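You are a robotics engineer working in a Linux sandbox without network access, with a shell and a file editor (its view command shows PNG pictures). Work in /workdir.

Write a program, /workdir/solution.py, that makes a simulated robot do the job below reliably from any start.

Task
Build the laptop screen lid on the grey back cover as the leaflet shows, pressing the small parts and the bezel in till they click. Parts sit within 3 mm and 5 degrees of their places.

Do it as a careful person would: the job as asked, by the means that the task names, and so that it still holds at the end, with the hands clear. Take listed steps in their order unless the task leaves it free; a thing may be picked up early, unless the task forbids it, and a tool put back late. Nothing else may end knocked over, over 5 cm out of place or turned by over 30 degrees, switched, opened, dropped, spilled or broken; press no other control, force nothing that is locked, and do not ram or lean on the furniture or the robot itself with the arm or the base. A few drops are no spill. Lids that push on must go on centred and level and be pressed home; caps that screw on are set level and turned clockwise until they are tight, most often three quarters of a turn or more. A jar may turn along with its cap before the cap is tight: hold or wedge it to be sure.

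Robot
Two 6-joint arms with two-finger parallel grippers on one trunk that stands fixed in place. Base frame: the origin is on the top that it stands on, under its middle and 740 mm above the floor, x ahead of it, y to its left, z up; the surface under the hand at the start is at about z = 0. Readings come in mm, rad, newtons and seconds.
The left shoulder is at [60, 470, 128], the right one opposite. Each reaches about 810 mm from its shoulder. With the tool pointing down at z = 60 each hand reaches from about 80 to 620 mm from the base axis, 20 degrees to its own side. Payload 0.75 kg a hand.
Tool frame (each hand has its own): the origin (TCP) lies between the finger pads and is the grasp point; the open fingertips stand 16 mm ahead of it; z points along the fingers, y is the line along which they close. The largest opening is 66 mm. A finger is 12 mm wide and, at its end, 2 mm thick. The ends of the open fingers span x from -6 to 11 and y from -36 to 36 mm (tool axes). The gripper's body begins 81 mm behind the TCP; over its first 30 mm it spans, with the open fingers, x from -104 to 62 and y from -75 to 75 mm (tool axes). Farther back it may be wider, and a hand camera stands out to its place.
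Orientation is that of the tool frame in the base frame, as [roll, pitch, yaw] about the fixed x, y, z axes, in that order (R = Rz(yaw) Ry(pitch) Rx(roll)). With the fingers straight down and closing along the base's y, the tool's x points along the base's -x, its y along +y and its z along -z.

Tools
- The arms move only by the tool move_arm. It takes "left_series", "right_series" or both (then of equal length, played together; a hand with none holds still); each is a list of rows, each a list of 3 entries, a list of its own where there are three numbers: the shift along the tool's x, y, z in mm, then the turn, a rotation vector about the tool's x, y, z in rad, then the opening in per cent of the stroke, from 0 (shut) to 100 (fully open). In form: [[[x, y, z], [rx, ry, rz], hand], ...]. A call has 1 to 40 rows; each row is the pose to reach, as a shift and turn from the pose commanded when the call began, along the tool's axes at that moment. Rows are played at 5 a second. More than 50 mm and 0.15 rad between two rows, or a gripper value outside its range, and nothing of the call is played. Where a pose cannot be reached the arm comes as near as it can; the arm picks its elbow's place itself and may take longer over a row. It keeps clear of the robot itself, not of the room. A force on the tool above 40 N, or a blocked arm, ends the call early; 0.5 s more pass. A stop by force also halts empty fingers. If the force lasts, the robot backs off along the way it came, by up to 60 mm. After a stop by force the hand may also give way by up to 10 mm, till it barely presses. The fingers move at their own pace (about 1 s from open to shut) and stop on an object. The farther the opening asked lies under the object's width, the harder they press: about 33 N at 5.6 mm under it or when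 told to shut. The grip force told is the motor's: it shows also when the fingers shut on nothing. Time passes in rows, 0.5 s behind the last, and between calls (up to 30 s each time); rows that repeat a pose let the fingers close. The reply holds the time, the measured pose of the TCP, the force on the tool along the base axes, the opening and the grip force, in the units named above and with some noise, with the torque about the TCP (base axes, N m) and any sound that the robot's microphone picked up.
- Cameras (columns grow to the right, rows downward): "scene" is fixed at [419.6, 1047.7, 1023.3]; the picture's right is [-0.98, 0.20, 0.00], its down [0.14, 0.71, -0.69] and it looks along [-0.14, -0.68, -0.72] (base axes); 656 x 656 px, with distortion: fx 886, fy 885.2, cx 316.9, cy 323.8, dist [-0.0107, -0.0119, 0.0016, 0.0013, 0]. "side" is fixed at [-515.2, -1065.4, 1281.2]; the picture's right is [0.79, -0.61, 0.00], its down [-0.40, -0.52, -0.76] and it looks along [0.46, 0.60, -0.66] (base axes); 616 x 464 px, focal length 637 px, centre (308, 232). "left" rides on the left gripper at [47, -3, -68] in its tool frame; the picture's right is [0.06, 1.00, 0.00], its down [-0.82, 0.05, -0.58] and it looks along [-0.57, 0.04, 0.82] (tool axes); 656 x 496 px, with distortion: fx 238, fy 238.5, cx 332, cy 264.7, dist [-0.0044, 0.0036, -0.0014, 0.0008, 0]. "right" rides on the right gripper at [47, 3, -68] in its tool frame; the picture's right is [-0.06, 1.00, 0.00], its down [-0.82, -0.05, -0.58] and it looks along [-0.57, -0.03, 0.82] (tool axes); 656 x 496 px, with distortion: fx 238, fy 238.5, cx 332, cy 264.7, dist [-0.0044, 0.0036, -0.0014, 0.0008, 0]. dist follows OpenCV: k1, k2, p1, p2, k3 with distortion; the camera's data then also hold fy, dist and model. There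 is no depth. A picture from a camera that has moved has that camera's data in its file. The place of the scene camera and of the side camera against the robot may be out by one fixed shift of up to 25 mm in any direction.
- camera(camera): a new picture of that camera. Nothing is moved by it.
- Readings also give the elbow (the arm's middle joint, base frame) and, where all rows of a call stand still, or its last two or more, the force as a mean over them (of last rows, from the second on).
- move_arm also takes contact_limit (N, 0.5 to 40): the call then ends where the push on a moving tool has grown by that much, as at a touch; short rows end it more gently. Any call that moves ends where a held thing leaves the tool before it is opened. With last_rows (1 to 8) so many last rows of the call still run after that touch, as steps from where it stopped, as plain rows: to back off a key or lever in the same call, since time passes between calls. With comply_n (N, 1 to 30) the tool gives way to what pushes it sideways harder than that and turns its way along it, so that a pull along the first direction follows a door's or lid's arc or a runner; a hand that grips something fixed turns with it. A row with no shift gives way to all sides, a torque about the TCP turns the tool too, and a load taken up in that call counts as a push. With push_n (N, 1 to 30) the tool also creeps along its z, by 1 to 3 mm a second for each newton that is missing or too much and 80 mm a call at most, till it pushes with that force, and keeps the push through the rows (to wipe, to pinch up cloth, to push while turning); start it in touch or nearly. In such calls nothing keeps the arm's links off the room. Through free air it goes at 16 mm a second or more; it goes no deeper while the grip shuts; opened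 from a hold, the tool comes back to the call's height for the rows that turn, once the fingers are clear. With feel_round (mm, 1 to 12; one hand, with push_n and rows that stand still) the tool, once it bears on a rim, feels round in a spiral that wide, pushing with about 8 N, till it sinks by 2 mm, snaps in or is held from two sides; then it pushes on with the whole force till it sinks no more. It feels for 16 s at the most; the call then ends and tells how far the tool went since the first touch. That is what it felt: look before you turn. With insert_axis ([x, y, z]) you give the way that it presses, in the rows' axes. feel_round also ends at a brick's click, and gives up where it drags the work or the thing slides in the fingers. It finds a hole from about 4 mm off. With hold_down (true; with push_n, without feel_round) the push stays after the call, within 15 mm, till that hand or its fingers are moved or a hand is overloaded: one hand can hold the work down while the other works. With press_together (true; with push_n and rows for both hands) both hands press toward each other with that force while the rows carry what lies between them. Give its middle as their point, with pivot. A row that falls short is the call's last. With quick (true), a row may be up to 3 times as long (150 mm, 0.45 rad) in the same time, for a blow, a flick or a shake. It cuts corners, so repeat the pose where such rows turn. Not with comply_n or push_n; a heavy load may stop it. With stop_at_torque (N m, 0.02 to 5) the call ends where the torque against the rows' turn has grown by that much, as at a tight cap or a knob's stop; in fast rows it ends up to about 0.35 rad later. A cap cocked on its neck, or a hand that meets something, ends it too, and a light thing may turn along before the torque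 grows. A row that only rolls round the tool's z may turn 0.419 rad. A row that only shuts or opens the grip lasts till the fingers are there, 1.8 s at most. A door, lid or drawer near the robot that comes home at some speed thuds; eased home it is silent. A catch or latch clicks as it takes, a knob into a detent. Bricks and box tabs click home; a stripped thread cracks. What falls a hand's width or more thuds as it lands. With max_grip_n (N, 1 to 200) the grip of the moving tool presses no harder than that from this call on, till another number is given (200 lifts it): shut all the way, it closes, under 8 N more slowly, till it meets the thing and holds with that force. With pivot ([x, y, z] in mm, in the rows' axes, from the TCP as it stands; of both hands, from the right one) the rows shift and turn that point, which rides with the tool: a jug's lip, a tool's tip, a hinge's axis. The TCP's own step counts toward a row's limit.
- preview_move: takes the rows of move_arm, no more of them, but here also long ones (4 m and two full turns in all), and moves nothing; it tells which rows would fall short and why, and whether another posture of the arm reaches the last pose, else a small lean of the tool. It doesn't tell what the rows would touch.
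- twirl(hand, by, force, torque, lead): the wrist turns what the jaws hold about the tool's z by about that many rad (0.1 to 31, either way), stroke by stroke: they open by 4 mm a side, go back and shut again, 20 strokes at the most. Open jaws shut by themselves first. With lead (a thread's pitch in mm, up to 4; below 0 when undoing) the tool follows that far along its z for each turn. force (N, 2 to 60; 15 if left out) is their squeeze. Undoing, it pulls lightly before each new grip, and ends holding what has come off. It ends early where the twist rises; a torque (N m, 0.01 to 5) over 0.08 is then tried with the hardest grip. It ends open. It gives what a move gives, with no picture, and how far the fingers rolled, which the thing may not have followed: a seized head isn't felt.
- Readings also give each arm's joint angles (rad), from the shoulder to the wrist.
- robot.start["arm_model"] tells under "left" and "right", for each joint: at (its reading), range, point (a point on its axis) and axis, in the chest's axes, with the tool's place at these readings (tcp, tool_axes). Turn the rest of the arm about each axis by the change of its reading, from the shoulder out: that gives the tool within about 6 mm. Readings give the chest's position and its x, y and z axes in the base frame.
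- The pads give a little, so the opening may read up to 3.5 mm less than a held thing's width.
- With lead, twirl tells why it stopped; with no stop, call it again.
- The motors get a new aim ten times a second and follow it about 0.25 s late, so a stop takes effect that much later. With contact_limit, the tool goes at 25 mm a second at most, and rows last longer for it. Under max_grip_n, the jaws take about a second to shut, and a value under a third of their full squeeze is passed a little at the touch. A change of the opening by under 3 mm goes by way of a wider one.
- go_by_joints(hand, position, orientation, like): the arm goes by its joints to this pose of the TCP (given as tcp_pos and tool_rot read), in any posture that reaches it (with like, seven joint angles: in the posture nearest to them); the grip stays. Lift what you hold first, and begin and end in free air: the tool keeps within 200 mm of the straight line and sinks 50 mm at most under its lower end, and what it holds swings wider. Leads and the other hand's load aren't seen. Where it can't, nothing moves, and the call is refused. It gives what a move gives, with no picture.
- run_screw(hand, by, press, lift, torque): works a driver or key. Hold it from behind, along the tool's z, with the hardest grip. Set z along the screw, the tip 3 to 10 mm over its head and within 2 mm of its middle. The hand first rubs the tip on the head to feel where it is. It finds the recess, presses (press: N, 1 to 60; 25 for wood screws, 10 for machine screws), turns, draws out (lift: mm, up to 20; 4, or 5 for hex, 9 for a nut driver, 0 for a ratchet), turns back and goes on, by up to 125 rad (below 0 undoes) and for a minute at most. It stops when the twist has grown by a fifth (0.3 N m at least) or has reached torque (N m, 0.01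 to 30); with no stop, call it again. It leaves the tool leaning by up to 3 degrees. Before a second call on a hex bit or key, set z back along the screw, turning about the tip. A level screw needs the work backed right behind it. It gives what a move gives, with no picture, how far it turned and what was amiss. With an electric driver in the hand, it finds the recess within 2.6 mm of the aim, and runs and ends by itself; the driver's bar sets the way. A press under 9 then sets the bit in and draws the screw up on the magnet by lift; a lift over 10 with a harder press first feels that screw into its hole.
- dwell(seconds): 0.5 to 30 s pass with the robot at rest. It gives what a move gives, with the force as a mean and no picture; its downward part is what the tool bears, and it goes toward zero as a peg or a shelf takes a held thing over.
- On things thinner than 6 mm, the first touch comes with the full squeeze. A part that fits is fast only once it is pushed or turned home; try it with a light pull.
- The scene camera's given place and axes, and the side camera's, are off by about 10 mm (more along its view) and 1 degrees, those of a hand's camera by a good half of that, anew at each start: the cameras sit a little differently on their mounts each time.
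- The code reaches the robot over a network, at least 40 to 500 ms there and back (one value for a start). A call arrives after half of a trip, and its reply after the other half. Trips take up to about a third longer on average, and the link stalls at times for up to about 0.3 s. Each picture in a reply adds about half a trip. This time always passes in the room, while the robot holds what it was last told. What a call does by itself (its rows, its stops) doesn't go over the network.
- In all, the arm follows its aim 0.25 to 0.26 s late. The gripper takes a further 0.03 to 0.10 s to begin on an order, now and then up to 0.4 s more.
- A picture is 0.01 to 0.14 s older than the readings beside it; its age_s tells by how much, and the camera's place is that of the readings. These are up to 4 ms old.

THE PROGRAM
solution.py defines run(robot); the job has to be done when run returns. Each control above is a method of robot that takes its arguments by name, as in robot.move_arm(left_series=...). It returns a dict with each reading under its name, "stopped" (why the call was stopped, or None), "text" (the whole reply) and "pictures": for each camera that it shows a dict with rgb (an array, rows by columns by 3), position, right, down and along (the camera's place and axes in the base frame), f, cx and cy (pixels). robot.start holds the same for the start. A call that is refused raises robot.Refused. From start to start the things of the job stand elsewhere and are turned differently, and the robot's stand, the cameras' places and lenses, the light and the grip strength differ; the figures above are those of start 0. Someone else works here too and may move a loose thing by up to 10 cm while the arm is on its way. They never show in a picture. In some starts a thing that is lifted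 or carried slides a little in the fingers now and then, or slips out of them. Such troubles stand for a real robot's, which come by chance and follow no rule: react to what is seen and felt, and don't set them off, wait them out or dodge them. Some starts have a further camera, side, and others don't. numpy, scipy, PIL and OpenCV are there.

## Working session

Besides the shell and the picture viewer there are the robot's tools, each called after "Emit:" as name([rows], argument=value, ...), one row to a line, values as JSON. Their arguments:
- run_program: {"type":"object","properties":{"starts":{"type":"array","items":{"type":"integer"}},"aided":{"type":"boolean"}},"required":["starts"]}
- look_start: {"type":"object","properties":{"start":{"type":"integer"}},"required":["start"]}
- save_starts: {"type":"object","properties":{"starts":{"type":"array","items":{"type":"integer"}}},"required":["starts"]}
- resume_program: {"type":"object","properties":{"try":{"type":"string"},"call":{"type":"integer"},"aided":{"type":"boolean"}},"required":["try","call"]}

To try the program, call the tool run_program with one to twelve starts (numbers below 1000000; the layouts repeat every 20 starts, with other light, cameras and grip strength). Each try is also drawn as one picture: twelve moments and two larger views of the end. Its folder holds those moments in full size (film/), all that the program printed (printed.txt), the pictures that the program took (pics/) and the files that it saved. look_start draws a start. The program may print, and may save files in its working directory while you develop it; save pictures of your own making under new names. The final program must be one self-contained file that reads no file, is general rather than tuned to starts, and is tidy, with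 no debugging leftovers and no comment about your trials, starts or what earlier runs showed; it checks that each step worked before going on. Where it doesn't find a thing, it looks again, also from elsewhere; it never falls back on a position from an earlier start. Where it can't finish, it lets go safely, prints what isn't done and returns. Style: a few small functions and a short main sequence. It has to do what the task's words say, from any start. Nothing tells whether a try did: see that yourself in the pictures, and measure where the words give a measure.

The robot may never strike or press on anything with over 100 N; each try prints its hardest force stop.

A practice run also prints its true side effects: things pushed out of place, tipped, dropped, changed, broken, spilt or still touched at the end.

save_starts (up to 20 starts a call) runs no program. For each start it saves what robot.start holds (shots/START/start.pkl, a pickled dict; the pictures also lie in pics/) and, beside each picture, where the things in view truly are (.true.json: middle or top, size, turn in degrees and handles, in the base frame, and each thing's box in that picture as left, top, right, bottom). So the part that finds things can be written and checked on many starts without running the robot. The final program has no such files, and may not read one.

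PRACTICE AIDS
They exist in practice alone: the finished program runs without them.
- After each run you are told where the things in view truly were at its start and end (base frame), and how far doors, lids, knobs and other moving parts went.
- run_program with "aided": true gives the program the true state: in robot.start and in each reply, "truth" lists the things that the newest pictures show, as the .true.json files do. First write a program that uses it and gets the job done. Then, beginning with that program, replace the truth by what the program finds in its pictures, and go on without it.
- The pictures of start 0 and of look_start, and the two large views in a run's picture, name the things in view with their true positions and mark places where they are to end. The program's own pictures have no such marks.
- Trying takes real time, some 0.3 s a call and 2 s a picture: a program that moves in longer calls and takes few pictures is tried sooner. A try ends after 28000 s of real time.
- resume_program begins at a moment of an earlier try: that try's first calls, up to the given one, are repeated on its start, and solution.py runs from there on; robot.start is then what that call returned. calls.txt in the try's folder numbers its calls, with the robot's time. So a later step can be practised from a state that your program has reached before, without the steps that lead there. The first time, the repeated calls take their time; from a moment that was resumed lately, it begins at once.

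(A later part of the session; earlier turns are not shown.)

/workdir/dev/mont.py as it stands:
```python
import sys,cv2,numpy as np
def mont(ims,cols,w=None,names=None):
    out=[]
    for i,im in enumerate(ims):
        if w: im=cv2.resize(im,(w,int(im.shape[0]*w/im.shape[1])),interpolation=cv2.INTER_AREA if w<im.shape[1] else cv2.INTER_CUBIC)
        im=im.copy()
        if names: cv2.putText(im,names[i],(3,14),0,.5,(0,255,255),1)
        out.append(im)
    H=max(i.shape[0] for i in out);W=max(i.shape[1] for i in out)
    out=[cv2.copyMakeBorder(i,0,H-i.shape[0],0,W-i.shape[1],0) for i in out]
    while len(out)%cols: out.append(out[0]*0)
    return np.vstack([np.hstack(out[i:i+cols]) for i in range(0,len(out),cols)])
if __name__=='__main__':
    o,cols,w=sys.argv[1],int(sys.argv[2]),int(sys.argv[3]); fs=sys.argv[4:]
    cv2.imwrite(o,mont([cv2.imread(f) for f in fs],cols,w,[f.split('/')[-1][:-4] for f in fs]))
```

```bash
cd /workdir && cat src/50_search.py src/60_bench.py src/65_survey.py
```

```text
# ---------------------------------------------------------------- searching pictures for things

ANY = (-180, 180)
# hue (degrees), saturation and brightness against the ground, and the least score of a sighting
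LOOKS = {
    'left hinge': (ANY, (0, .3), (-.6, 9), .15), 'right hinge': (ANY, (0, .3), (-.6, 9), .15),
    'aerial': ((5, 62), (.2, 1), ANY, .2), 'microphone': ((-50, -7.5), (.3, 1), ANY, .25),
    'webcam': (ANY, (0, 1), ANY, .28), 'catch': ((28, 66), (.22, 1), ANY, .3),
    'clip': (ANY, (0, .2), (.15, 9), .43), 'cap': (ANY, (0, .55), (-9, -.1), .36),
    'bumper': ((-7.5, 11), (.35, 1), ANY, .2),
    'long bar': (ANY, (0, .22), (.1, 9), .2), 'short bar': (ANY, (0, .22), (.1, 9), .42),
}


class TopView:
    """A view as from straight above: rows run along x and columns along y, scale mm apart, at one height.

    Cells that the fingers or the hiding bodies cover are not free.
    """

    def __init__(self, view, height, scale, hiding):
        eye, ray = view.camera[:3, 3], view.rays(view.centre[None] * [1, .8])[0]
        above = max(eye[2] - height, 40)
        half = min(1.15 * above, 400)
        self.scale, self.corner = scale, np.r_[eye[:2] + ray[:2] * above / max(-ray[2], .3) - half, height]
        self.cells = np.indices((int(2 * half / scale),) * 2).transpose(1, 2, 0)
        self.places = self.corner + self.cells @ np.eye(2, 3) * scale
        pixels = view.project(self.places).astype('f4')
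        blurred = cv2.GaussianBlur(view.smooth, (0, 0), .35 * scale * view.focal[0] / above)
        self.rgb = cv2.remap(blurred, pixels, None, cv2.INTER_LINEAR, borderMode=cv2.BORDER_REPLICATE)
        self.free = cv2.erode(cv2.remap(view.free, pixels, None, cv2.INTER_NEAREST), np.ones((3, 3), 'u1'))
        for shape, frame in hiding:
            for low, high in zip(shape.low - [4, 4, 0], shape.high + [4, 4, 0]):
                rays = carry(frame, list(itertools.product(*zip(low, high)))) - eye
                shadow = (eye + rays * above / np.maximum(-rays[:, 2:], 5) - self.corner) / scale
                cv2.fillConvexPoly(self.free, cv2.convexHull(shadow[:, 1::-1].round().astype('i4')), 0)
        slopes = cv2.Sobel(self.rgb, -1, 0, 1) + 1j * cv2.Sobel(self.rgb, -1, 1, 0)
        edges = np.square(slopes / (self.rgb.mean(2, keepdims=True) + 25)).sum(2)
        # complex numbers whose size tells how clear an edge is, and whose angle is twice its normal's
        self.edges = edges / (abs(edges) + .35) * self.free

    def clutter(self):
        """The cells where edges meet at an angle: things have corners, the borders of mats run straight."""
        real, imaginary, size = (cv2.blur(part, (11, 11)) for part in (self.edges.real, self.edges.imag, abs(self.edges)))
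        return size - np.hypot(real, imaginary) > .1

    def contrasts(self):
        """For each cell: how clearly it stands out from the ground round it (0 to 1), and how much brighter it is."""
        neutral = 255 * (self.cells.sum(2, keepdims=True) % 2)
        ground = cv2.medianBlur(np.where(self.free[..., None], self.rgb, neutral).astype('u1'), 41)
        change = np.log((self.rgb + 15) / (ground.astype('f4') + 15))
        brightness = change.mean(2)
        contrast = np.hypot(brightness, 1.5 * norm(change - brightness[..., None], axis=2))
        return np.clip((contrast - .07) / .14, 0, 1) * self.free, brightness


@functools.lru_cache(None)
def outline(kind, scale):
    """The edge points that a thing shows from straight above, and the directions of its edges there."""
    blank = {'rgb': np.zeros((400, 400, 3)), 'f': 5000 / scale, 'cx': 200, 'cy': 200}
    edges = visible_edges(View(blank, pose((0, 0, 5000), rot_x(np.pi))), [(SHAPES[kind], np.eye(4))])
    return edges.points, np.arctan2(edges.along[:, 1], edges.along[:, 0])


def match_large(view, kind, hiding, height, yaws):
    """The best (score, pose) matches of a large thing's outline in the view, if its underside is at that height."""
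    points, directions = outline(kind, 4.)
    top = TopView(view, height + np.median(points[:, 2]), 4., hiding)
    half = int(norm(points, axis=1).max() / top.scale) + 3
    best, best_yaw = np.zeros(top.free.shape, 'f4'), np.zeros(top.free.shape)
    for yaw in yaws:
        cells = (points @ rot_z(yaw).T / top.scale + half).round().astype(int)
        stencil = np.zeros((2 * half + 1,) * 2, 'c8')
        np.add.at(stencil, (cells[:, 0], cells[:, 1]), -np.exp(2j * (yaw + directions)) / len(cells))
        layers = (top.edges.real, stencil.real), (top.edges.imag, stencil.imag), (top.free / np.float32(-4), abs(stencil))
        score = sum(cv2.filter2D(layer, -1, weights, borderType=cv2.BORDER_CONSTANT) for layer, weights in layers)
        best_yaw[score > best] = yaw
        best = np.maximum(best, score)
    peaks = (best == cv2.dilate(best, np.ones((9, 9)))) & (best > .03)
    matches = sorted(zip(best[peaks], top.places[peaks], best_yaw[peaks]), key=lambda match: -match[0])
    return [(score, flat(*place[:2], height, yaw)) for score, place, yaw in matches[:2]]


def find_large(views, kind, hiding):
    """The nest, the panel or the bezel and the view that shows it best, or (None, None)."""
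    height, yaws, turns, least = ((0, np.arange(-20, 21, 2.5), [0], .45) if kind == 'nest' else
                                  (12, np.arange(0, 180, 3), [0, np.pi], .62))
    matches = [(*match, view) for view in views for match in match_large(view, kind, hiding, height, rad(yaws))]
    found = [(0, None, None)]
    for (_, frame, view), turn in itertools.product(sorted(matches, key=lambda match: -match[0])[:5], turns):
        thing = Thing(kind, frame @ flat(0, 0, 0, turn), spread_of(6, 8, .05, .04))
        fit = thing.measure(view, hiding, 4, (16, 8, 4, 3), 0)
        #> say('  large', kind, view.n, round(fit.score, 2), round(fit.support), showp(thing.pose))
        if fit.score > least and fit.support > 120:
            found.append((fit.score * np.sqrt(fit.support), thing, view))
    return max(found, key=lambda entry: entry[0])[1:]


@functools.lru_cache(None)
def small_stencil(kind):
    """Some points inside a small thing and on its outline, with the directions there. A hinge's arm counts less."""
    shape, dice = SHAPES[kind], np.random.default_rng(0)
    points, directions = outline(kind, 1.5)
    anywhere = dice.uniform(shape.low.min(0), shape.high.max(0), (2000, 3))
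    weights = np.maximum(norm(points, axis=1), 35 if 'hinge' in kind else 200) ** -2
    chosen = dice.choice(len(points), 70, len(points) < 70, weights / weights.sum())
    return anywhere[shape.distances(anywhere, 2) == 0][:30], points[chosen], directions[chosen]


def match_small(top, kind, likeness):
    """The best (score, pose) matches of a small thing, at the cells whose colour is like its own."""
    inside, rim, directions = small_stencil(kind)
    likely = (cv2.blur(likeness, (3, 3) if kind in SMALL_PARTS else (7, 7)) > .55) & (top.cells.sum(2) % 2 == 0)
    centres, places, likeness = np.flatnonzero(likely)[:, None], top.places[likely], likeness + .4 * (top.free == 0)
    yaws = np.arange(0, 2 * np.pi if 'hinge' in kind else np.pi, max(3 / SHAPES[kind].size[1], .04))
    scores = []
    for yaw in yaws:
        on_rim, within = (centres + (points @ rot_z(yaw).T / top.scale).round().astype(int) @ [len(likely), 1, 0]
                          for points in (rim, inside))
        agreement = (top.edges.take(on_rim, mode='clip') @ -np.exp(-2j * (yaw + directions)).astype('c8')).real
        scores.append(agreement / len(rim) * likeness.take(within, mode='clip').mean(1))
    best, best_yaw, matches = np.max(scores, 0), yaws[np.argmax(scores, 0)], []
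    while len(matches) < 3 and best.max(initial=0) > LOOKS[kind][3]:
        frame = flat(*places[best.argmax(), :2], 0, best_yaw[best.argmax()])
        matches.append((best.max(), frame))
        best = best * (Thing(kind, frame).gaps(places) > 8)
    return matches


def find_small(view, hiding, others, on_bench):
    """The hinges, small parts and bars that the view shows, at the places that on_bench allows."""
    top = TopView(view, 5, 1.5, hiding)
    stands_out, brightness = top.contrasts()
    stands_out *= on_bench(top.places)
    hue, saturation, _ = cv2.split(cv2.cvtColor(top.rgb / 255, cv2.COLOR_RGB2HSV))
    found = []
    for kind, (*ranges, least) in LOOKS.items():
        likeness = stands_out
        for values, (low, high) in zip((wrap(hue, 360), saturation, brightness), ranges):
            likeness = likeness * (values >= low) * (values <= high)
        for score, frame in match_small(top, kind, likeness):
            thing = Thing(kind, frame, spread_of(3, .7, .005, .06))
            thing.clarity = score * thing.measure(view, others, 1, (6, 3), 0).score / least
            found += [thing] * bool(thing.clarity > 1)
    return found
# ---------------------------------------------------------------- what is known of the bench

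LARGE = ('panel', 'bezel')


def overlap(one, other):
    """Whether two sightings claim the same room."""
    if norm(one.place - other.place) > 220:
        return False
    return any((a.gaps(carry(b.pose, small_stencil(b.kind)[0])) < 2).mean() > .25 or
               (a.kind == b.kind and norm(a.place - b.place) < 14) for a, b in ((one, other), (other, one)))


class Bench:
    """The two arms and the things round them. The nest, as it was first seen, fixes the frame for all."""

    def __init__(self, robot):
        self.sounds = collections.Counter()
        self.arms = [Arm(robot, side, self.sounds) for side in SIDES]
        self.nest = self.hold = None
        self.loose, self.built, self.scenery = [], [], []
        self.clues = []  # places worth a look when something is missing
        self.strange = np.zeros((0, 4))  # balls over things that are no part of the job

    def other(self, arm):
        return self.arms[arm is self.arms[0]]

    def snaps(self):
        return self.sounds['snap'] + self.sounds['click'] - self.sounds['pop']

    def sightings(self, *kinds):
        return sorted((thing for thing in self.loose if thing.kind in kinds), key=lambda thing: -thing.clarity)

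    def things(self, but=None):
        return [thing for thing in [self.nest] + self.built + self.loose + self.scenery if thing not in (None, but)]

    def bodies(self):
        return self.things() + [(SHAPES['mat'], self.nest.pose)]

    def pillars(self):
        return np.vstack([MAST_BALLS, self.strange] + [base_balls(arm.shoulder) for arm in self.arms])

    def holds_place(self, places):
        """Whether things of the job can lie at these places."""
        beside_nest = abs(carry(inv(self.nest.pose), places)[..., :2] + [50, 0]) < [350, 580]
        clear = [norm(places[..., :2] - arm.shoulder[:2], axis=-1) > 118 for arm in self.arms]
        return beside_nest.all(-1) & np.all(clear, 0) & (norm(places[..., :2], axis=-1) > 50) & (places[..., 0] > -30)

    def get_bearings(self, arm, view, joints, doubt=1., tries=1):
        """Where the tips were in the view, by the lid in it, or None. The arm's calibration learns from it."""
        tips, lid = view.camera @ inv(arm.mount), [self.nest] + self.built
        spread = spread_of(2, 1, .008, .008) * doubt ** 2
        fit = fit_bodies(view, lid, [body for body in self.bodies() if body not in lid], tips[:3, 3], spread, tries,
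                         (20, 10, 5, 3) if doubt > 1 else (12, 6, 3))
        #> note_fix(self, arm, view, fit, tips)
        if fit.score < .5 or fit.support < 50:
            return None
        if fit.support > 140:
            arm.calibration.learn(joints, inv(fit.motion) @ tips, inv(inv(fit.spread) - .9 * inv(spread)))
        return inv(fit.motion) @ tips

    def look(self, arm, sure=False):
        """A new view from the hand, with the hand's pose put right by the lid. With sure, the lid has to show."""
        view = arm.view()
        if self.hold:
            self.hold.follow()
        tips = self.get_bearings(arm, view, arm.joints, 1, 3 if sure else 1)
        if tips is None and sure:
            tips = self.get_bearings(arm, view, arm.joints, 2, 12)
            if tips is None:
                raise Trouble('the lid does not show as it should')
        if tips is not None:
            arm.correct(tips)
            view.camera = tips @ arm.mount
        if self.hold:
            self.hold.follow()
        return view

    def check_large(self, view):
        """Follows the loose panel and bezel in the view, and forgets one that has gone from its place."""
        for thing in self.sightings(*LARGE):
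            thing.loosen(spread_of(2.5, 1, .006, .006), view.camera[:3, 3])
            fit = thing.measure(view, self.bodies(), 3, least=.5)
            if 0 < fit.score < .3 and fit.support > 80 * fit.score:
                self.forget(thing)

    def notice(self, views):
        """Takes in the things that the views show. Of sightings that claim the same room, the clearest stays."""
        for kind in LARGE:
            if not any(thing.kind == kind for thing in self.things()):
                self.loose += filter(None, find_large([v for v in views if v.camera[2, 3] > 160], kind, self.scenery)[:1])
        large = [thing for thing in self.things() if thing.kind in LARGE]
        hiding, fresh = [self.nest] + self.built + self.scenery + large, []
        for view in views:
            fresh += find_small(view, hiding, large, self.holds_place)
        fresh.sort(key=lambda thing: -thing.clarity)
        for thing in self.sightings(*LOOKS):
            again = next((new for new in fresh if new.kind == thing.kind and overlap(new, thing)), None)
            if again:
                thing.pose, thing.spread, thing.clarity = again.pose, again.spread, max(thing.clarity, again.clarity)
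        kept = []
        for thing in sorted(self.sightings(*LOOKS) + fresh, key=lambda thing: -thing.clarity):
            if not any(overlap(thing, other) for other in kept):
                kept.append(thing)
        self.loose = self.sightings(*LARGE) + kept
        #> note_loose(self, views)

    def forget(self, thing):
        self.loose.remove(thing)
        self.clues.append(thing.place)

    def clearance(self, arm, path):
        """How near the hand and its load come to anything along a path of joint angles."""
        riding, load = np.vstack([finger_balls(round(arm.opening))[::2], HAND_BALLS]), None
        if self.hold and self.hold.arm is arm:
            load = self.hold.thing
            points = carry(self.hold.grip @ inv(load.pose), load.points(60))
            riding = np.vstack([riding, np.c_[points, .04 * norm(points, axis=1)]])
        other = self.other(arm)
        pillars, things = np.vstack([self.pillars(), carry_balls(other.tips(), HAND_BALLS)]), self.things(load)
        gaps = []
        for joints in path:
            balls = carry_balls(arm.tips(joints), riding)
            gaps += [gap_to_bodies(balls, things), gap_to_balls(balls, pillars)]
        return min(gaps)

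    def travel(self, arm, goal, pace=1.):
        """Takes the tips to the goal: up, round the shoulder as low as is safe, and down."""
        arm.local = np.zeros(6)
        start, ways = arm.tips(), []
        for height, radius in ((45, None), (65, None), (45, 380), (65, 380), (105, None), (105, 380), (170, 330)):
            first, last = (pose(UP * max(height - end[2, 3], 0)) @ end for end in (start, goal))
            swing = arm.swing(first, last, radius)
            ways.append((self.clearance(arm, swing) - len(ways) / 2, arm.line(start, first) + swing + arm.line(last, goal)))
            if ways[-1][0] > 16:
                break
        #> say('travel', arm.side, showp(goal), np.round([way[0] for way in ways]))
        arm.follow(max(ways, key=lambda way: way[0])[1], pace)

    def park(self, arm):
        rest = arm.outward(215, 0, 200)
        if norm(arm.tips()[:3, 3] - rest[:3, 3]) > 60:
            self.travel(arm, rest @ flat(0, 0, 0, np.clip(-arm.joints[5], -1.6, 1.6)))

    def go(self, arm, goal, pace=1.):
        self.park(self.other(arm))
        self.travel(arm, goal, pace)
# ---------------------------------------------------------------- looking round

# radius, height and bearings (degrees) of the tips for a look over the bench
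SURVEY = ((215, 212, (-25, -85)), (365, 212, (-85, -50, -15)), (500, 190, (5, -22, -48, -75)))
# places over the nest (y toward the arm's side), yaw and lean (degrees) from which an arm is calibrated
CALIBRATION_POSES = ((-20, 60, 170, 0, 15), (-30, 110, 130, -80, 0), (40, 100, 90, -160, 10), (-70, 20, 90, 0, -10),
                     (0, 80, 110, 70, 10))


def sweep(bench, arm, offset=0., roll=0.):
    """Pictures of the arm's side of the bench, each with its joint angles."""
    shots = []
    arm.opening = WIDEST
    for radius, height, bearings in SURVEY:
        for bearing in bearings:
            bench.go(arm, arm.outward(radius, rad(bearing + offset), height, roll))
            shots.append((arm.snapshot(), arm.joints))
    return shots


def find_nest(bench, arm, shots):
    """Finds the nest in the arm's pictures, with more from higher up if need be, and sets the arm's frame by it."""
    for further in ((380, -60, 270, 1), (440, -70, 230, -.7), (450, -45, 230, -1.5), None):
        ahead = [(arm.view(*shot), shot[1]) for shot in shots if abs(arm.tips(shot[1])[1, 3]) < 220]
        views = [view for view, _ in ahead]
        nest, view = find_large(views, 'nest', list(filter(None, find_large(views, 'panel', [])[:1])))
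        if nest:
            bench.nest = bench.nest or Thing('nest', flat(*nest.place[:2], 0, yaw_of(nest.pose)))
            joints = dict(ahead)[view]
            return arm.calibration.learn(joints, bench.nest.pose @ inv(nest.pose) @ arm.tips(joints), spread_of(4, 3, .015, .005))
        if further:
            bench.go(arm, arm.outward(further[0], rad(further[1]), *further[2:]))
            shots.append((arm.snapshot(), arm.joints))
    raise Trouble('the back cover was not found')


def calibrate(bench, arm, shots=()):
    """Looks at the nest from several sides to learn the arm's errors, and uses earlier shots too."""
    close = []
    for x, y, z, yaw, lean in CALIBRATION_POSES:
        turn = rot_z(rad(arm.sign * yaw)) @ rot_y(rad(lean))
        poses = (bench.nest.pose @ pose((x, arm.sign * (y + nearer), z), turn) for nearer in range(0, 200, 25))
        for tips in itertools.islice((tips for tips in poses if arm.reaches(tips, .1)), 1):
            bench.go(arm, tips)
            close.append((arm.snapshot(), arm.joints))
    for doubt, tries, used in ((3, 10, close), (1, 2, close + list(shots))):
        for picture, joints in used:
            view = arm.view(picture, joints)
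            bench.check_large(view)
            bench.get_bearings(arm, view, joints, doubt, tries)


def find_leaflet(bench, views):
    """The leaflet leans behind the nest. The hands keep off it, and its pictures are not taken for parts."""
    leaflet = Thing('leaflet', bench.nest.pose @ pose((190, 0, 0), rot_y(rad(-54))), spread_of(12, 2, .01, .03))
    for view in sorted(views, key=lambda view: -view.shows(leaflet.points()).sum())[:3]:
        leaflet.measure(view, [], 8, (16, 8, 4))
        leaflet.loosen(spread_of(3, 1, .005, .005), leaflet.place)
    bench.scenery = [leaflet]


def get_to_know(bench):
    """Looks over the bench with both arms, calibrates them on the nest and notes what lies about."""
    shots = {}
    for arm in bench.arms:
        arm.resync()
    for arm in bench.arms:
        shots[arm] = sweep(bench, arm)
        arm.mount = find_mount([picture for picture, _ in shots[arm]], TIPS @ arm.mount, arm.width)
        find_nest(bench, arm, shots[arm])
        if not bench.sightings('panel'):
            bench.loose += filter(None, find_large([arm.view(*shot) for shot in shots[arm]], 'panel', [])[:1])
        calibrate(bench, arm, shots[arm])
    views = [arm.view(*shot) for arm in bench.arms for shot in shots[arm]]
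    find_leaflet(bench, views)
    bench.notice(views)


def view_from_above(bench, place, height=230., number=0):
    """A view down on the place by the arm that gets the best one; each number looks from another side."""
    options = []
    for arm, roll, lean in itertools.product(bench.arms, (0, 1.3, -1.3, 2.6, -2.6), (0, .3, -.3)):
        bearing = np.arctan2(*(place - arm.shoulder)[1::-1])
        turn = rot_z(bearing + roll) @ rot_y(lean)
        eye = place * [1, 1, 0] + turn @ rot_y(-.2) @ UP * height
        tips = arm.calibration.tips(np.clip(arm.joints_for(pose(eye - turn @ arm.mount[:3, 3], turn)), LOWEST + .1, HIGHEST - .1))
        cost = norm((tips @ arm.mount)[:3, 3] - eye) / 15 + norm(place - arm.shoulder) / 200 + 3 * abs(lean)
        cost += abs(roll - (0, 1.3, -1.3)[number % 3]) + max(25 - bench.clearance(arm, [arm.joints_for(tips)]), 0)
        options.append((cost, arm, tips))
    _, arm, tips = min(options, key=lambda option: option[0])
    arm.opening = WIDEST
    bench.go(arm, tips)
    view = bench.look(arm)
    bench.check_large(view)
    return view


def follow_clues(bench, kind):
    """Looks where things lay before, the latest first, till one of that kind is seen."""
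    while bench.clues and not bench.sightings(kind):
        place = bench.clues.pop()
        for number in range(3):
            if not bench.sightings(kind):
                bench.notice([view_from_above(bench, place, 300 if kind in LARGE else 250, number)])


def look_everywhere(bench, kind, roll):
    for arm in bench.arms:
        if not bench.sightings(kind):
            views = [arm.view(*shot) for shot in sweep(bench, arm, 8, roll)]
            for view in views:
                bench.check_large(view)
            bench.notice(views)
```

```bash
cd /workdir && cat src/70_plan.py src/80_handling.py src/90_job.py
```

```text
# ---------------------------------------------------------------- planning a move

Move = collections.namedtuple('Move', 'cost arm grasp width goal')
HOVER = 40.  # how high over a thing the hand stops to look at it
ROOM = 6.  # how far each finger stands off a thing before it grips


def level_grasps(kind):
    """The ways to hold a thing: the tips' pose in its frame, its width there and a cost."""
    if 'hinge' in kind:
        return [(flat(-20.5, 0, 2.5, np.pi), 26, 0), (flat(-20.5, 0, 2.5), 26, 1)]
    if kind == 'panel':
        return [(flat(3, s * 85.3, 7, yaw), 2, 0) for s in BOTH for yaw in (0, np.pi)]
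    if kind == 'bezel':
        return [(flat(-86, 0, 6, s * np.pi / 2), 33, 0) for s in BOTH]
    length, width, height, _ = SMALL_PARTS[kind]
    by_the_ends = [(flat(0, 0, height - 3.4, yaw), length, 1.5) for yaw in (0, np.pi)]
    return by_the_ends + [(flat(0, 0, height - 3.4, s * np.pi / 2), width, 0) for s in BOTH if kind != 'cap']


def grasps(kind):
    """The level grasps, and the same with the hand leaning, which reaches farther."""
    for (grasp, width, cost), lean in itertools.product(level_grasps(kind), (0, 10, -10, 20, -20, 30, -30, 38)):
        leaning = grasp @ pose((0, 0, 4 * abs(np.sin(rad(lean)))), rot_y(rad(lean)))
        yield leaning, width, cost + (lean / (22 if lean > 0 else 15)) ** 2


def reach_cost(arm, tips):
    if not all(arm.reaches(pose(UP * height) @ tips, .05) for height in (0, HOVER)):
        return np.inf
    joints = arm.joints_for(tips)
    return 6 * max(LOWEST[2] + .5 - joints[2], 0) + 3 * max(abs(joints[5]) - 2.6, 0)


def crowding_cost(bench, arm, tips, opening, things):
    """A cost that grows as the fingers and the hand come near the things and the robot's own mast and feet."""
    fingers, hand = carry_balls(tips, finger_balls(round(opening))), carry_balls(tips, HAND_BALLS)
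    pillars = bench.pillars()
    near = min(gap_to_bodies(fingers, things), gap_to_balls(fingers, pillars) - 4)
    far = min(gap_to_bodies(hand, things), gap_to_balls(hand, pillars),
              gap_to_balls(link_balls(arm.shoulder, arm.joints_for(tips)), MAST_BALLS))
    return (max(6 - near, 0) / 2) ** 2 + (max(20 - far, 0) / 6) ** 2


def plan_move(bench, thing, goals, arms=None):
    """The cheapest way to take the thing to one of the (pose, cost) goals, or None."""
    best = Move(40, None, None, None, None)
    for arm, (grasp, width, cost) in itertools.product(arms or bench.arms, grasps(thing.kind)):
        cost += reach_cost(arm, thing.pose @ grasp)
        if cost < best.cost:
            cost += crowding_cost(bench, arm, thing.pose @ grasp, min(width + 2 * ROOM, WIDEST), bench.things(thing))
        for goal, goal_cost in goals:
            if cost + goal_cost < best.cost and cost + goal_cost + reach_cost(arm, goal @ grasp) < best.cost:
                total = cost + goal_cost + reach_cost(arm, goal @ grasp)
                total += crowding_cost(bench, arm, goal @ grasp, width, bench.scenery)
                best = min(best, Move(total, arm, grasp, width, goal), key=lambda move: move.cost)
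    return best if best.arm else None


def thing_on_top(bench, thing, move):
    """The loose panel or bezel, if it lies over the thing or leaves the fingers no room."""
    for large in bench.sightings(*LARGE):
        if large is not thing and (thing.kind not in LARGE or large.place[2] > thing.place[2]):
            if large.gaps(thing.points(100)).min() < 2:
                return large
            if move and thing.kind not in LARGE:
                fingers = finger_balls(round(min(move.width + 2 * ROOM, WIDEST)))
                if gap_to_bodies(carry_balls(thing.pose @ move.grasp, fingers), [large]) < 1.5:
                    return large
    return None


def spots_aside(bench, thing, centre, span, keep_off):
    """(pose, cost) goals round the centre where the thing keeps off the others and off the (points, weight) given."""
    pillars = bench.pillars()
    feet = [carry(flat(x, y, 0, angle), (radius, 0, 0)) for x, y, z, radius in pillars[pillars[:, 2] < 1]
            for angle in np.arange(0, 6.2, 1.05) if norm((x, y) - centre[:2]) < 400]
    lid = carry(bench.nest.pose, np.mgrid[-128:113:8j, -155:155:12j, 0:1].reshape(3, -1).T)
    groups = keep_off + [(np.vstack([lid] + feet + [other.points(100) for other in bench.scenery]), 30)]
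    groups += [(other.points(60 if other.kind in LARGE else 12), 10 if other.kind in LARGE else 2)
               for other in bench.loose if other is not thing and not ('bar' in other.kind and thing.kind == 'bezel')]
    near = 1.5 * span + norm(thing.shape.size) / 2 + 30
    groups = [(points[norm((points - centre)[:, :2], axis=1) < near], weight) for points, weight in groups]
    points, weights = zip(*[group for group in groups if len(group[0])])
    starts, points = np.cumsum([0] + [len(group) for group in points[:-1]]), np.vstack(points)
    spots = []
    for yaw in yaw_of(bench.nest.pose) + rad(np.arange(0, 360, 30)):
        turned = []
        for shift in itertools.product(np.linspace(-span, span, 19), repeat=2):
            spot = Thing(thing.kind, flat(*(centre[:2] + shift), centre[2], yaw))
            crowding = np.maximum(1 - np.minimum.reduceat(spot.gaps(points), starts) / 28, 0) ** 2
            turned.append((spot.pose, crowding @ weights + norm(shift) / 150 + abs(wrap(yaw - yaw_of(thing.pose))) / 3))
        spots += sorted(turned, key=lambda spot: spot[1])[:4]
    return spots
# ---------------------------------------------------------------- picking, putting and pressing

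# How a kind is put in: the height over its seat where it is lined up, the height where it first
# touches, and the forces with which it is pressed, one after the other, till it snaps.
Seating = collections.namedtuple('Seating', 'hover touch forces')
SEATINGS = collections.defaultdict(lambda: Seating(4.5, 1.3, (0, 3, 6, 10, 13)), {
    'left hinge': Seating(8, 4.5, (0, 1.5)), 'right hinge': Seating(8, 4.5, (0, 1.5)),
    'panel': Seating(7, 1.5, (0, 3)), 'bezel': Seating(7, 1, (0, 3)),
    'cap': Seating(9, 3, (0, 2, 4)), 'bumper': Seating(8.5, 4.5, (0, 3, 6, 10))})


class Hold:
    """A thing between the fingers of an arm."""

    def __init__(self, move, thing):
        self.arm, self.grasp, self.width, self.thing, self.origin = move.arm, move.grasp, move.width, thing, thing.pose
        grip = inv(self.arm.tips()) @ thing.pose
        # the closing fingers centre the thing and square it up
        held = grip @ move.grasp
        squaring = np.cross(held[:3, 1], [0, 1, 0]) * (thing.kind not in LARGE)
        self.grip = nudge(np.r_[0, -held[1, 3], 0, squaring], held[:3, 3]) @ grip

    def follow(self):
        self.thing.pose = self.arm.tips() @ self.grip

    def check(self):
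        if self.arm.width < max(self.width - 3.5, .35):
            raise Trouble(f'the {self.thing.kind} is not in the fingers')

    def measure(self, bench, views, doubt=1.):
        """Sees in the views how the thing sits in the fingers now."""
        self.check()
        self.follow()
        self.thing.spread = spread_of(.1, .1, .001, .001)
        give = spread_of(1.5, .5, .03, .012) if self.thing.kind in LARGE else spread_of(1, .3, .03, .03)
        self.thing.loosen(give * doubt ** 2, self.arm.tips()[:3, 3])
        scores = [self.thing.measure(view, bench.bodies(), round(3 * doubt)).score for view in views]
        self.grip = inv(self.arm.tips()) @ self.thing.pose
        if scores[0] < .45 and doubt < 3:
            self.measure(bench, views, 4)


def find_again(bench, arm, thing, first):
    """Measures the thing from where the hand is now. It may have been moved since it was last seen."""
    view = bench.look(arm)
    bench.check_large(view)
    if thing.kind not in LARGE:
        if first:
            bench.notice([view])
        thing.spread = spread_of(4 if first else 2, .5, .01, .05)
        if thing in bench.loose and thing.measure(view, bench.bodies(), 4 if first else 2).score < .4:
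            bench.forget(thing)
    if thing not in bench.loose:
        raise Trouble(f'the {thing.kind} is not where it was seen')


def pick(bench, thing, move):
    """Grips the thing that the hand hovers over, and lifts it."""
    arm, tolerance = move.arm, [1, 1, .7, .02, .02, .02]
    arm.opening = min(move.width + 2 * ROOM, WIDEST)
    arm.glide(pose(UP * 3) @ thing.pose @ move.grasp, .3)
    arm.settle(thing.pose @ move.grasp, np.multiply(tolerance, 2), tries=3)
    find_again(bench, arm, thing, False)
    arm.settle(thing.pose @ move.grasp, tolerance, tries=6)
    #> say('at grasp', show(difference(thing.pose @ move.grasp, arm.tips())), 'bias', arm.bias * 1e3)
    if norm(difference(thing.pose @ move.grasp, arm.tips())[:3] / [3, 3, 1.6]) > 1:
        raise Trouble(f'the fingers did not get down beside the {thing.kind}')
    bench.hold = Hold(move, thing)
    arm.grip(0)
    #> say('width', arm.width)
    bench.hold.check()
    arm.glide(pose(UP * 28) @ arm.tips(), .2)
    bench.hold.measure(bench, [bench.look(arm)], 2)
    #> note_truth(bench, thing)


def carry_over(bench, goal, height):
    hold = bench.hold
    bench.travel(hold.arm, pose(UP * height) @ goal @ inv(hold.grip), .45 if hold.thing.kind in LARGE else .8)
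    hold.check()


def let_go(bench):
    """Takes the push off, opens the fingers a little and lifts them clear."""
    arm = bench.hold.arm
    arm.relax()
    bench.hold.follow()
    arm.grip(bench.hold.width + 6)
    bench.hold = None
    arm.glide(pose(UP * 32) @ arm.tips(), .3)


def lower(bench, goal, forces):
    """Lets the held thing down to the goal, and presses harder and harder till it snaps."""
    hold, snaps = bench.hold, bench.snaps()
    depth = (hold.arm.tips() @ hold.grip @ hold.grasp)[2, 3] - (goal @ hold.grasp)[2, 3]
    for force in forces:
        hold.arm.press(max(depth, 0), force)
        #> say('press', force, show(difference(hold.arm.tips() @ hold.grip, goal)), hold.arm.reply[hold.arm.side + '_force'], hold.arm.width)
        depth = 0
        if bench.snaps() > snaps:
            break


def put_down(bench, goal):
    """Sets the held thing down anywhere on the bench."""
    hold = bench.hold
    carry_over(bench, goal, 25)
    hold.arm.glide(pose(UP * 7) @ goal @ inv(hold.grip), .25)
    lower(bench, goal, (0, 2))
    let_go(bench)
    hold.thing.spread = spread_of(3, 3, .03, .03)
    if hold.thing.kind in LARGE:
        bench.check_large(bench.look(hold.arm))


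def side_view_pose(bench, arm):
    """A pose from which the free hand sees its own end of the lid."""
    turn = bench.nest.pose[:3, :3] @ rot_z(-arm.sign * np.pi / 2) @ rot_y(rad(-25))
    eye = carry(bench.nest.pose, (0, arm.sign * 135, 10)) + turn @ rot_y(rad(-15)) @ UP * 190
    return pose(eye - turn @ arm.mount[:3, 3], turn)


def line_up(bench, goal):
    """Brings the held thing over its seat, by looking and nudging in turn. For a large one both cameras look."""
    hold, large = bench.hold, bench.hold.thing.kind in LARGE
    arm, seating = hold.arm, SEATINGS[hold.thing.kind]
    tolerance = np.array([.7, .7, 1.5, .014, .014, .005] if large else [.6, .6, 1.4, .03, .03, .02])
    carry_over(bench, goal, 25)
    if large:
        bench.other(arm).opening = WIDEST
        bench.travel(bench.other(arm), side_view_pose(bench, bench.other(arm)))
    for number in range(7):
        hold.measure(bench, [bench.look(each, True) for each in [arm] + [bench.other(arm)] * large], 1 if number else 2)
        over = arm.raised(pose(UP * seating.touch) @ goal @ inv(hold.grip), seating.hover - seating.touch) @ hold.grip
        miss = abs(difference(over, hold.thing.pose) / tolerance).max()
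        #> say('miss', show(difference(over, hold.thing.pose))); note_truth(bench, hold.thing)
        if miss < 1 + number ** 2 / 25:
            return
        if number == 0:
            arm.glide(pose(UP * 2) @ over @ inv(hold.grip), .3)
        arm.settle(over, .7 * tolerance, hold.grip, 6)
    raise Trouble(f'the {hold.thing.kind} could not be lined up')


def press_on(bench, point, forces):
    """Presses on a point of the lid with the shut fingertips, harder and harder till something snaps."""
    options = []
    for arm, yaw, lean in itertools.product(bench.arms, np.arange(4) * np.pi / 2, (0, .2, -.2, .4, -.4)):
        tips = pose(point + UP * 5 * abs(lean), bench.nest.pose[:3, :3] @ rot_z(yaw) @ rot_y(lean))
        cost = reach_cost(arm, tips) + 5 * abs(lean) + norm(arm.joints_for(tips) - arm.joints) / 2
        options.append((cost + crowding_cost(bench, arm, tips, 0, bench.scenery), arm, tips))
    _, arm, tips = min(options, key=lambda option: option[0])
    arm.opening, snaps = 0, bench.snaps()
    bench.go(arm, pose(UP * 18) @ tips)
    bench.look(arm)
    arm.settle(arm.raised(tips, 8), [1.5, 1.5, 2.5, .04, .04, .06], tries=5)
    depth = arm.tips()[2, 3] - tips[2, 3]
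    for force in forces:
        arm.press(max(depth, 0), force)
        #> say('poke', carry(inv(bench.nest.pose), point), force, show(difference(arm.tips(), tips)), arm.reply[arm.side + '_force'])
        depth = 0
        if bench.snaps() > snaps:
            break
    arm.relax()
    arm.glide(pose(UP * 28) @ arm.tips())
    return arm


def back_off(bench):
    """After a trouble: sets down what is still held, and takes the hands up from the work."""
    hold = bench.hold
    if hold and hold.arm.width > max(hold.width - 3.5, .35):
        hold.follow()
        if hold.thing.place[2] > 10:
            put_down(bench, hold.origin)
        else:
            let_go(bench)
    elif hold:
        hold.follow()
        bench.forget(hold.thing)
        bench.hold = None
    for arm in bench.arms:
        if arm.tips()[2, 3] < 40:
            arm.glide(pose(UP * 35) @ arm.tips())
# ---------------------------------------------------------------- the job

ORDER = ('left hinge', 'right hinge', 'aerial', 'aerial', 'microphone', 'webcam', 'catch', 'clip', 'clip',
         'panel', 'bezel', 'cap', 'cap', 'bumper', 'bumper')
SEATS = {'left hinge': [(-88.6, 112.2, FLOOR)], 'right hinge': [(-88.6, -112.2, FLOOR)],
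         'panel': [(3, 0, FLOOR + 3)], 'bezel': [(0, 0, FLOOR - .7)],
         **{kind: part[3] for kind, part in SMALL_PARTS.items()}}
BEZEL_CATCHES = [(-86, 0), (-86, -60), (-86, -130), (-40, -137), (40, -137), (89, -105), (89, -50),
                 (89, 10), (89, 50), (89, 105), (40, 137), (-40, 137), (-86, 130), (-86, 60)]


def approach(bench, thing, goals):
    """Plans the thing's move, hovers over it and plans again with what is seen from there."""
    move = plan_move(bench, thing, goals)
    for _ in range(3):
        if not move or thing_on_top(bench, thing, move):
            break
        #> say('== move', thing.kind, move.arm.side, round(move.cost, 1), 'grasp', showp(move.grasp), 'from', showp(thing.pose), 'to', showp(move.goal))
        move.arm.opening = min(move.width + 26, WIDEST)
        bench.go(move.arm, pose(UP * HOVER) @ thing.pose @ move.grasp)
        find_again(bench, move.arm, thing, True)
        hovering, move = move.arm, plan_move(bench, thing, goals, [move.arm])
        if move and norm(difference(pose(UP * HOVER) @ thing.pose @ move.grasp, hovering.tips()) * [1, 1, 1, 50, 50, 50]) < 30:
            break
    return move


def set_aside(bench, thing, goals):
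    move = approach(bench, thing, goals)
    if not move:
        raise Trouble(f'the {thing.kind} cannot be set aside')
    pick(bench, thing, move)
    put_down(bench, move.goal)


def clear_away(bench, large, points):
    """Moves the loose panel to a bare place beside the work, or shifts the bezel till the points are uncovered."""
    was = large.place
    if large.kind == 'bezel':
        goals = spots_aside(bench, large, np.r_[was[:2], 8], 105, [(group, 12 / len(points)) for group in points])
    else:
        arm = min(bench.arms, key=lambda arm: arm.sign * sum(bezel.place[1] for bezel in bench.sightings('bezel')))
        centre = bench.nest.place + [0, arm.sign * 560, 0]
        tops = [TopView(view_from_above(bench, centre + [x, 0, 0], 300), 5, 1.5, []) for x in (-110, 90)]
        clutter = np.unique(np.vstack([top.places[top.clutter()] for top in tops]) // 15, axis=0) * 15 + 7.5
        clutter = clutter[large.gaps(clutter) > 20]
        strange = np.unique(clutter[~bench.holds_place(clutter)] // 30, axis=0) * 30
        bench.strange = np.c_[strange + [15, 15, 45], np.full(len(strange), 20)]
        goals = spots_aside(bench, large, centre, 120, [(clutter, 10)])
    set_aside(bench, large, goals)
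    bench.clues.append(was)


def find(bench, kind):
    """The clearest sighting of a kind. If there is none it looks again, also under the panel and the bezel."""
    follow_clues(bench, kind)
    for cover_up, roll in (('panel', .9), ('bezel', -.9)):
        for large in bench.sightings(cover_up):
            if not bench.sightings(kind) and not (cover_up == 'panel' and len(bench.strange)):
                clear_away(bench, large, large.points(30)[:, None])
                follow_clues(bench, kind)
        look_everywhere(bench, kind, roll)
    if not bench.sightings(kind):
        raise Trouble(f'no {kind} was found')
    return bench.sightings(kind)[0]


def free_seats(bench, kind):
    """The (pose, cost) goals that are still open to a kind; small parts go in either way round."""
    seats = [bench.nest.pose @ pose(seat) for seat in SEATS[kind]]
    return [(seat @ flat(0, 0, 0, yaw), 0) for seat in seats for yaw in ((0, np.pi) if kind in SMALL_PARTS else (0,))
            if not any(thing.kind == kind and norm(thing.place - seat[:3, 3]) < 20 for thing in bench.built)]


def sits_in(bench, arm, thing, goal):
    """Looks whether the thing, just let go, lies in its seat."""
    view = bench.look(arm, True)
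    thing.pose, thing.spread = goal, spread_of(1.5, 2, .03, .03)
    score = thing.measure(view, bench.bodies(), 6).score
    miss = difference(thing.pose, goal)
    #> say('SITS', thing.kind, round(score, 2), show(miss)); note_truth(bench, thing)
    return score > .4 and norm(miss[:2]) < 2.5 and abs(miss[5]) < rad(4) and (miss[2] < 2 or 'hinge' not in thing.kind)


def seat(bench, goal):
    """Puts the held thing into its seat, presses it home and checks that it is."""
    arm, thing, snaps = bench.hold.arm, bench.hold.thing, bench.snaps()
    line_up(bench, goal)
    lower(bench, goal, SEATINGS[thing.kind].forces)
    let_go(bench)
    if not sits_in(bench, arm, thing, goal) and not (bench.snaps() > snaps and thing.kind in SMALL_PARTS):
        raise Trouble(f'the {thing.kind} does not sit in its seat')
    if thing.kind in SMALL_PARTS and bench.snaps() <= snaps:
        press_on(bench, goal[:3, 3] + UP * thing.shape.size[2], SEATINGS[thing.kind].forces)
        if bench.snaps() <= snaps:
            raise Trouble(f'the {thing.kind} did not click')
    thing.pose = goal
    bench.loose.remove(thing)
    bench.built.append(thing)


def work_on(bench, kind):
    """One step toward fitting a thing of that kind: clears the way, hands it across, or fits it."""
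    for large in bench.sightings(*LARGE):
        if large.kind != kind and bench.nest.gaps(large.points(200)).min() < 15:
            return clear_away(bench, large, [bench.nest.points()])
    thing = find(bench, kind)
    move = approach(bench, thing, free_seats(bench, kind))
    large = thing_on_top(bench, thing, move)
    if large:
        clear_away(bench, large, [thing.points()])
    elif move:
        pick(bench, thing, move)
        seat(bench, move.goal)
    else:
        between_arms = np.r_[bench.nest.place[0] - 170, 0, 0]
        set_aside(bench, thing, spots_aside(bench, thing, between_arms, 70, []))


def fit(bench, kind):
    """Fits one thing of that kind, starting afresh after each trouble. Tells whether it is in."""
    count = len(bench.built)
    for _ in range(8):
        try:
            work_on(bench, kind)
        except Trouble as trouble:
            print(f'{kind}: {trouble}')
            back_off(bench)
        if len(bench.built) > count:
            return True
    return False


def press_bezel(bench):
    for x, y in BEZEL_CATCHES:
        press_on(bench, carry(bench.nest.pose, (x, y, 17.3)), (1, 5, 10))
        #> note_truth(bench, bench.built[-1])


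def run(robot):
    #> robot = Logged(robot)
    bench = Bench(robot)
    #> DBG.bench = bench
    try:
        get_to_know(bench)
        for kind in ORDER:
            #> say('=====', kind); checkpoint(bench)
            if not fit(bench, kind):
                break
            if kind == 'bezel':
                press_bezel(bench)
        for arm in bench.arms:
            bench.park(arm)
    except (Trouble, robot.Refused) as trouble:
        print(trouble)
    #> except Exception: print(traceback.format_exc())
    if len(bench.built) < len(ORDER):
        print('not fitted:', ', '.join(ORDER[len(bench.built):]))
    #> finish(bench)
```

```bash
cd /workdir && cat dev/debug.py dev/v.py dev/S.py
```

```text
# ================================================================ development only
import pickle, time, traceback, os, sys, builtins
np.set_printoptions(suppress=True, precision=1, linewidth=200)
DBG = type('D', (), dict(out=None, calls=0, t=0., pic=0, truth={}, n=0, t0=time.time(), log=[]))
def say(*a):
    if DBG.out is None: DBG.out = open('out.txt', 'w')
    builtins.print(f'[{DBG.calls} {DBG.t:.0f}s]', *a, file=DBG.out, flush=True)
def print(*a):
    builtins.print(*a); say('PRINT', *a)
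def show(d): return np.array2string(np.r_[d[:3], np.degrees(d[3:])], precision=1)
def showp(T): return show(np.r_[T[:3, 3], Rotation.from_matrix(T[:3, :3]).as_euler('xyz')])
class Logged:
    def __init__(s, r):
        s.r = r; s.start = r.start; s.Refused = r.Refused; s.note(r.start)
    def note(s, o):
        if o.get('truth'):
            for n in {t['name'] for t in o['truth']}:
                new = [t for t in o['truth'] if t['name'] == n]
                DBG.truth[n] = new + [t for t in DBG.truth.get(n, []) if all(norm(np.subtract(t['centre'], u['centre'])) > 3 for u in new)]
            DBG.last = o['truth']
    def __getattr__(s, name):
        def call(**kw):
            o = getattr(s.r, name)(**kw); DBG.calls += 1; DBG.t = o.get('t', DBG.t); s.note(o)
            if name == 'camera': DBG.pic = DBG.calls; o['pictures'][kw['camera']]['n'] = DBG.calls
            extra = [l for l in o['text'].split('\n') if l and not l.startswith(('t:', 'left_', 'right_', 'chest ', 'left joints allow', 'right joints allow', 'stops so far'))]
            if extra and name != 'camera': say('  TEXT', ' | '.join(extra)[:400])
            return o
        return call
_view_init = View.__init__
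def _vi(self, picture, camera): _view_init(self, picture, camera); self.n = picture.get('n', 0)
View.__init__ = _vi
def keep(label, view, bodies, **more):
    names = {id(s): k for k, s in SHAPES.items()}
    with open('fits.pkl', 'ab') as f:
        pickle.dump(dict(label=label, n=view.n, camera=view.camera.copy(), free=cv2.imencode('.png', view.free)[1], bodies=[(names.get(id(s)), T) for s, T in bodies], **more), f)
TRUE = {'aerial': 'copper aerial', 'microphone': 'pink microphone', 'webcam': 'green webcam board', 'catch': 'gold lid catch', 'clip': 'white wire clip', 'cap': 'hinge cap', 'bumper': 'red bumper',
        'left hinge': 'left lid hinge', 'right hinge': 'right lid hinge', 'panel': 'new display panel', 'bezel': 'new black bezel', 'cover': 'grey back cover'}
def tpose(kind, t):
    T = flat(*t['centre'][:2], t['foot_top_z'][0], rad(t['yaw'] + 90))
    return T @ pose((-35, -4 if 'left' in kind else 4, 0)) if 'hinge' in kind else T
def true_cover():
    if not hasattr(DBG, 'cover') and TRUE['cover'] in DBG.truth: DBG.cover = flat(*DBG.truth[TRUE['cover']][0]['centre'][:2], 0)
    return getattr(DBG, 'cover', None)
def rel(T): return inv(DBG.bench.nest.pose) @ T if DBG.bench.nest else T
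def note_measure(thing, view, fit, before):
    if fit.support > 0:
        say(' see', thing.kind, view.n, f'{fit.score:.2f}/{fit.support:.0f}', show(difference(fit.motion @ before, before)), showp(rel(thing.pose))); keep(thing.kind, view, [(thing.shape, fit.motion @ before)])
def note_fix(bench, arm, view, fit, tips):
    if fit.support > 0:
        say(' fix', arm.side, view.n, f'{fit.score:.2f}/{fit.support:.0f}', show(difference(inv(fit.motion) @ tips, tips)))
        keep('fix', view, [(t.shape, fit.motion @ t.pose) for t in [bench.nest] + bench.built], joints=arm.joints, side=arm.side, others=[(t.kind, t.pose) for t in bench.loose])
def note_truth(bench, thing):
    if true_cover() is None: return
    L = [(inv(true_cover()) @ tpose(thing.kind, t), t) for t in DBG.last if t['name'] == TRUE[thing.kind]]
    if L:
        T, t = min(L, key=lambda e: norm((e[0] - rel(thing.pose))[:3, 3]))
        say(' TRUE', thing.kind, showp(T), 'tilt', t['tilt'], t['foot_top_z'], 'est-true', (rel(thing.pose) - T)[:3, 3], 'cover', [np.subtract(u['centre'][:2], DBG.cover[:2, 3]) for u in DBG.last if u['name'] == TRUE['cover']])
def note_loose(bench, views):
    def err(t):
        if true_cover() is None or t.kind not in TRUE: return ''
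        return '~%.0f' % min([norm((inv(true_cover()) @ tpose(t.kind, u) - rel(t.pose))[:2, 3]) for u in DBG.truth.get(TRUE[t.kind], [])], default=-1)
    say('loose', [v.n for v in views][:3], '; '.join(f'{t.kind} {rel(t.pose)[0, 3]:.0f},{rel(t.pose)[1, 3]:.0f} {t.clarity:.1f}{err(t)}' for t in sorted(bench.loose, key=lambda t: t.kind)))
    for v in views: keep('loose', v, [tuple(t) for t in bench.loose + bench.scenery])
def checkpoint(bench):
    th = lambda L: [(t.kind, t.pose, t.spread, t.clarity) for t in L]
    with open('check.pkl', 'ab') as f:
        pickle.dump(dict(call=DBG.calls, t=DBG.t, cover=true_cover(), nest=bench.nest.pose, loose=th(bench.loose), built=th(bench.built), scenery=th(bench.scenery),
                         rest={k: v for k, v in vars(bench).items() if k not in ('arms', 'nest', 'hold', 'loose', 'built', 'scenery')},
                         arms=[dict({k: v for k, v in vars(a).items() if k in ('local', 'bias', 'opening', 'commanded', 'mount', 'tool', 'joints', 'width')}, errors=a.calibration.errors, samples=a.calibration.samples) for a in bench.arms]), f)
def finish(bench):
    say('END', dict(bench.sounds), 'real', round(time.time() - DBG.t0), 'cpu', round(time.process_time()))
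"usage: v.py run cols scale crop(x0,y0,x1,y1|-) n n ... (negative n: no overlay)"
from S import *
run,cols,k,crop=sys.argv[1],int(sys.argv[2]),float(sys.argv[3]),sys.argv[4];F=fits(run);ims=[];names=[]
for n in map(int,sys.argv[5:]):
    im=bright(cv2.resize(picture(run,abs(n))['rgb'],None,fx=k,fy=k,interpolation=cv2.INTER_CUBIC));es=[e for e in F if e['n']==n]
    for e in es:
        b=bodies_of(e)
        if b: im=overlay(view_of(run,e),b,sum([bodies_of(o) for o in es if o['label']!=e['label']],[]),k,im,(0,255,255) if e['label']=='fix' else (0,255,0))
    if crop!='-': c=[int(int(a)*k) for a in crop.split(',')];im=im[c[1]:c[3],c[0]:c[2]]
    ims.append(im);names.append(f'{abs(n)} '+','.join(e['label'] for e in es))
wr('v',mont(ims,cols,None,names))
import glob,pickle,json,sys,time,os
for _f in sorted(glob.glob('/workdir/src/*.py')): exec(compile(open(_f).read(),_f,'exec'))
sys.path.insert(0,'/workdir/dev')
from mont import mont
np.set_printoptions(suppress=True,precision=1,linewidth=200)
def show(d): return np.array2string(np.r_[d[:3], np.degrees(d[3:])], precision=1)
def showp(T): return show(np.r_[T[:3, 3], Rotation.from_matrix(T[:3, :3]).as_euler('xyz')])
def wr(n,im): cv2.imwrite(f'/workdir/view/{n}.png',np.ascontiguousarray(im[:,:,::-1]))
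def rundir(r): return glob.glob(f'/workdir/runs/{r}')[0]
def picture(run,n):
    cams=[int(l.split()[0]) for l in open(rundir(run)+'/calls.txt') if l.strip().endswith('camera')]
    fs=sorted((f for f in glob.glob(f'{rundir(run)}/pics/*.png') if not os.path.basename(f).startswith('000')),key=lambda f:int(os.path.basename(f).split('_')[0]))
    assert len(fs)<=len(cams),(len(fs),len(cams))
    f=fs[cams.index(n)]; p=json.load(open(f[:-4]+'.json')); p['rgb']=cv2.imread(f)[:,:,::-1].copy(); return p
def fits(run):
    out=[];f=open(rundir(run)+'/fits.pkl','rb')
    while True:
        try: out.append(pickle.load(f))
        except EOFError: return out
def view_of(run,e):
    v=View(picture(run,e['n']),e['camera']); v.free=cv2.imdecode(e['free'],0); v.n=e['n']; return v
def bodies_of(e): return [(SHAPES[k],T) for k,T in e['bodies'] if k in SHAPES]
def overlay(v,bodies,others=(),k=2,im=None,col=(0,255,0)):
    P,D,W,w,_=visible_edges(v,bodies,others)
    if im is None: im=cv2.resize(v.rgb,None,fx=k,fy=k,interpolation=cv2.INTER_CUBIC)
    if not len(P): return im
    u,n,_=v.edge_normals(P,D)
    o,st=edge_candidates(v,u,n,W,3);j=(st*np.exp(-o*o/4)).argmax(1)
    for i,a in enumerate(u):
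        p=(a*k+(k-1)/2); good=st[i,j[i]]*np.exp(-.5*(o[i,j[i]]/1.2)**2)>.3
        if 0<=p[0]<im.shape[1]-1 and 0<=p[1]<im.shape[0]-1: im[int(round(p[1])),int(round(p[0]))]=col if good else (255,0,0)
    return im
def bright(im,g=.7): return (255*(im/255.)**g).astype('u1')
```

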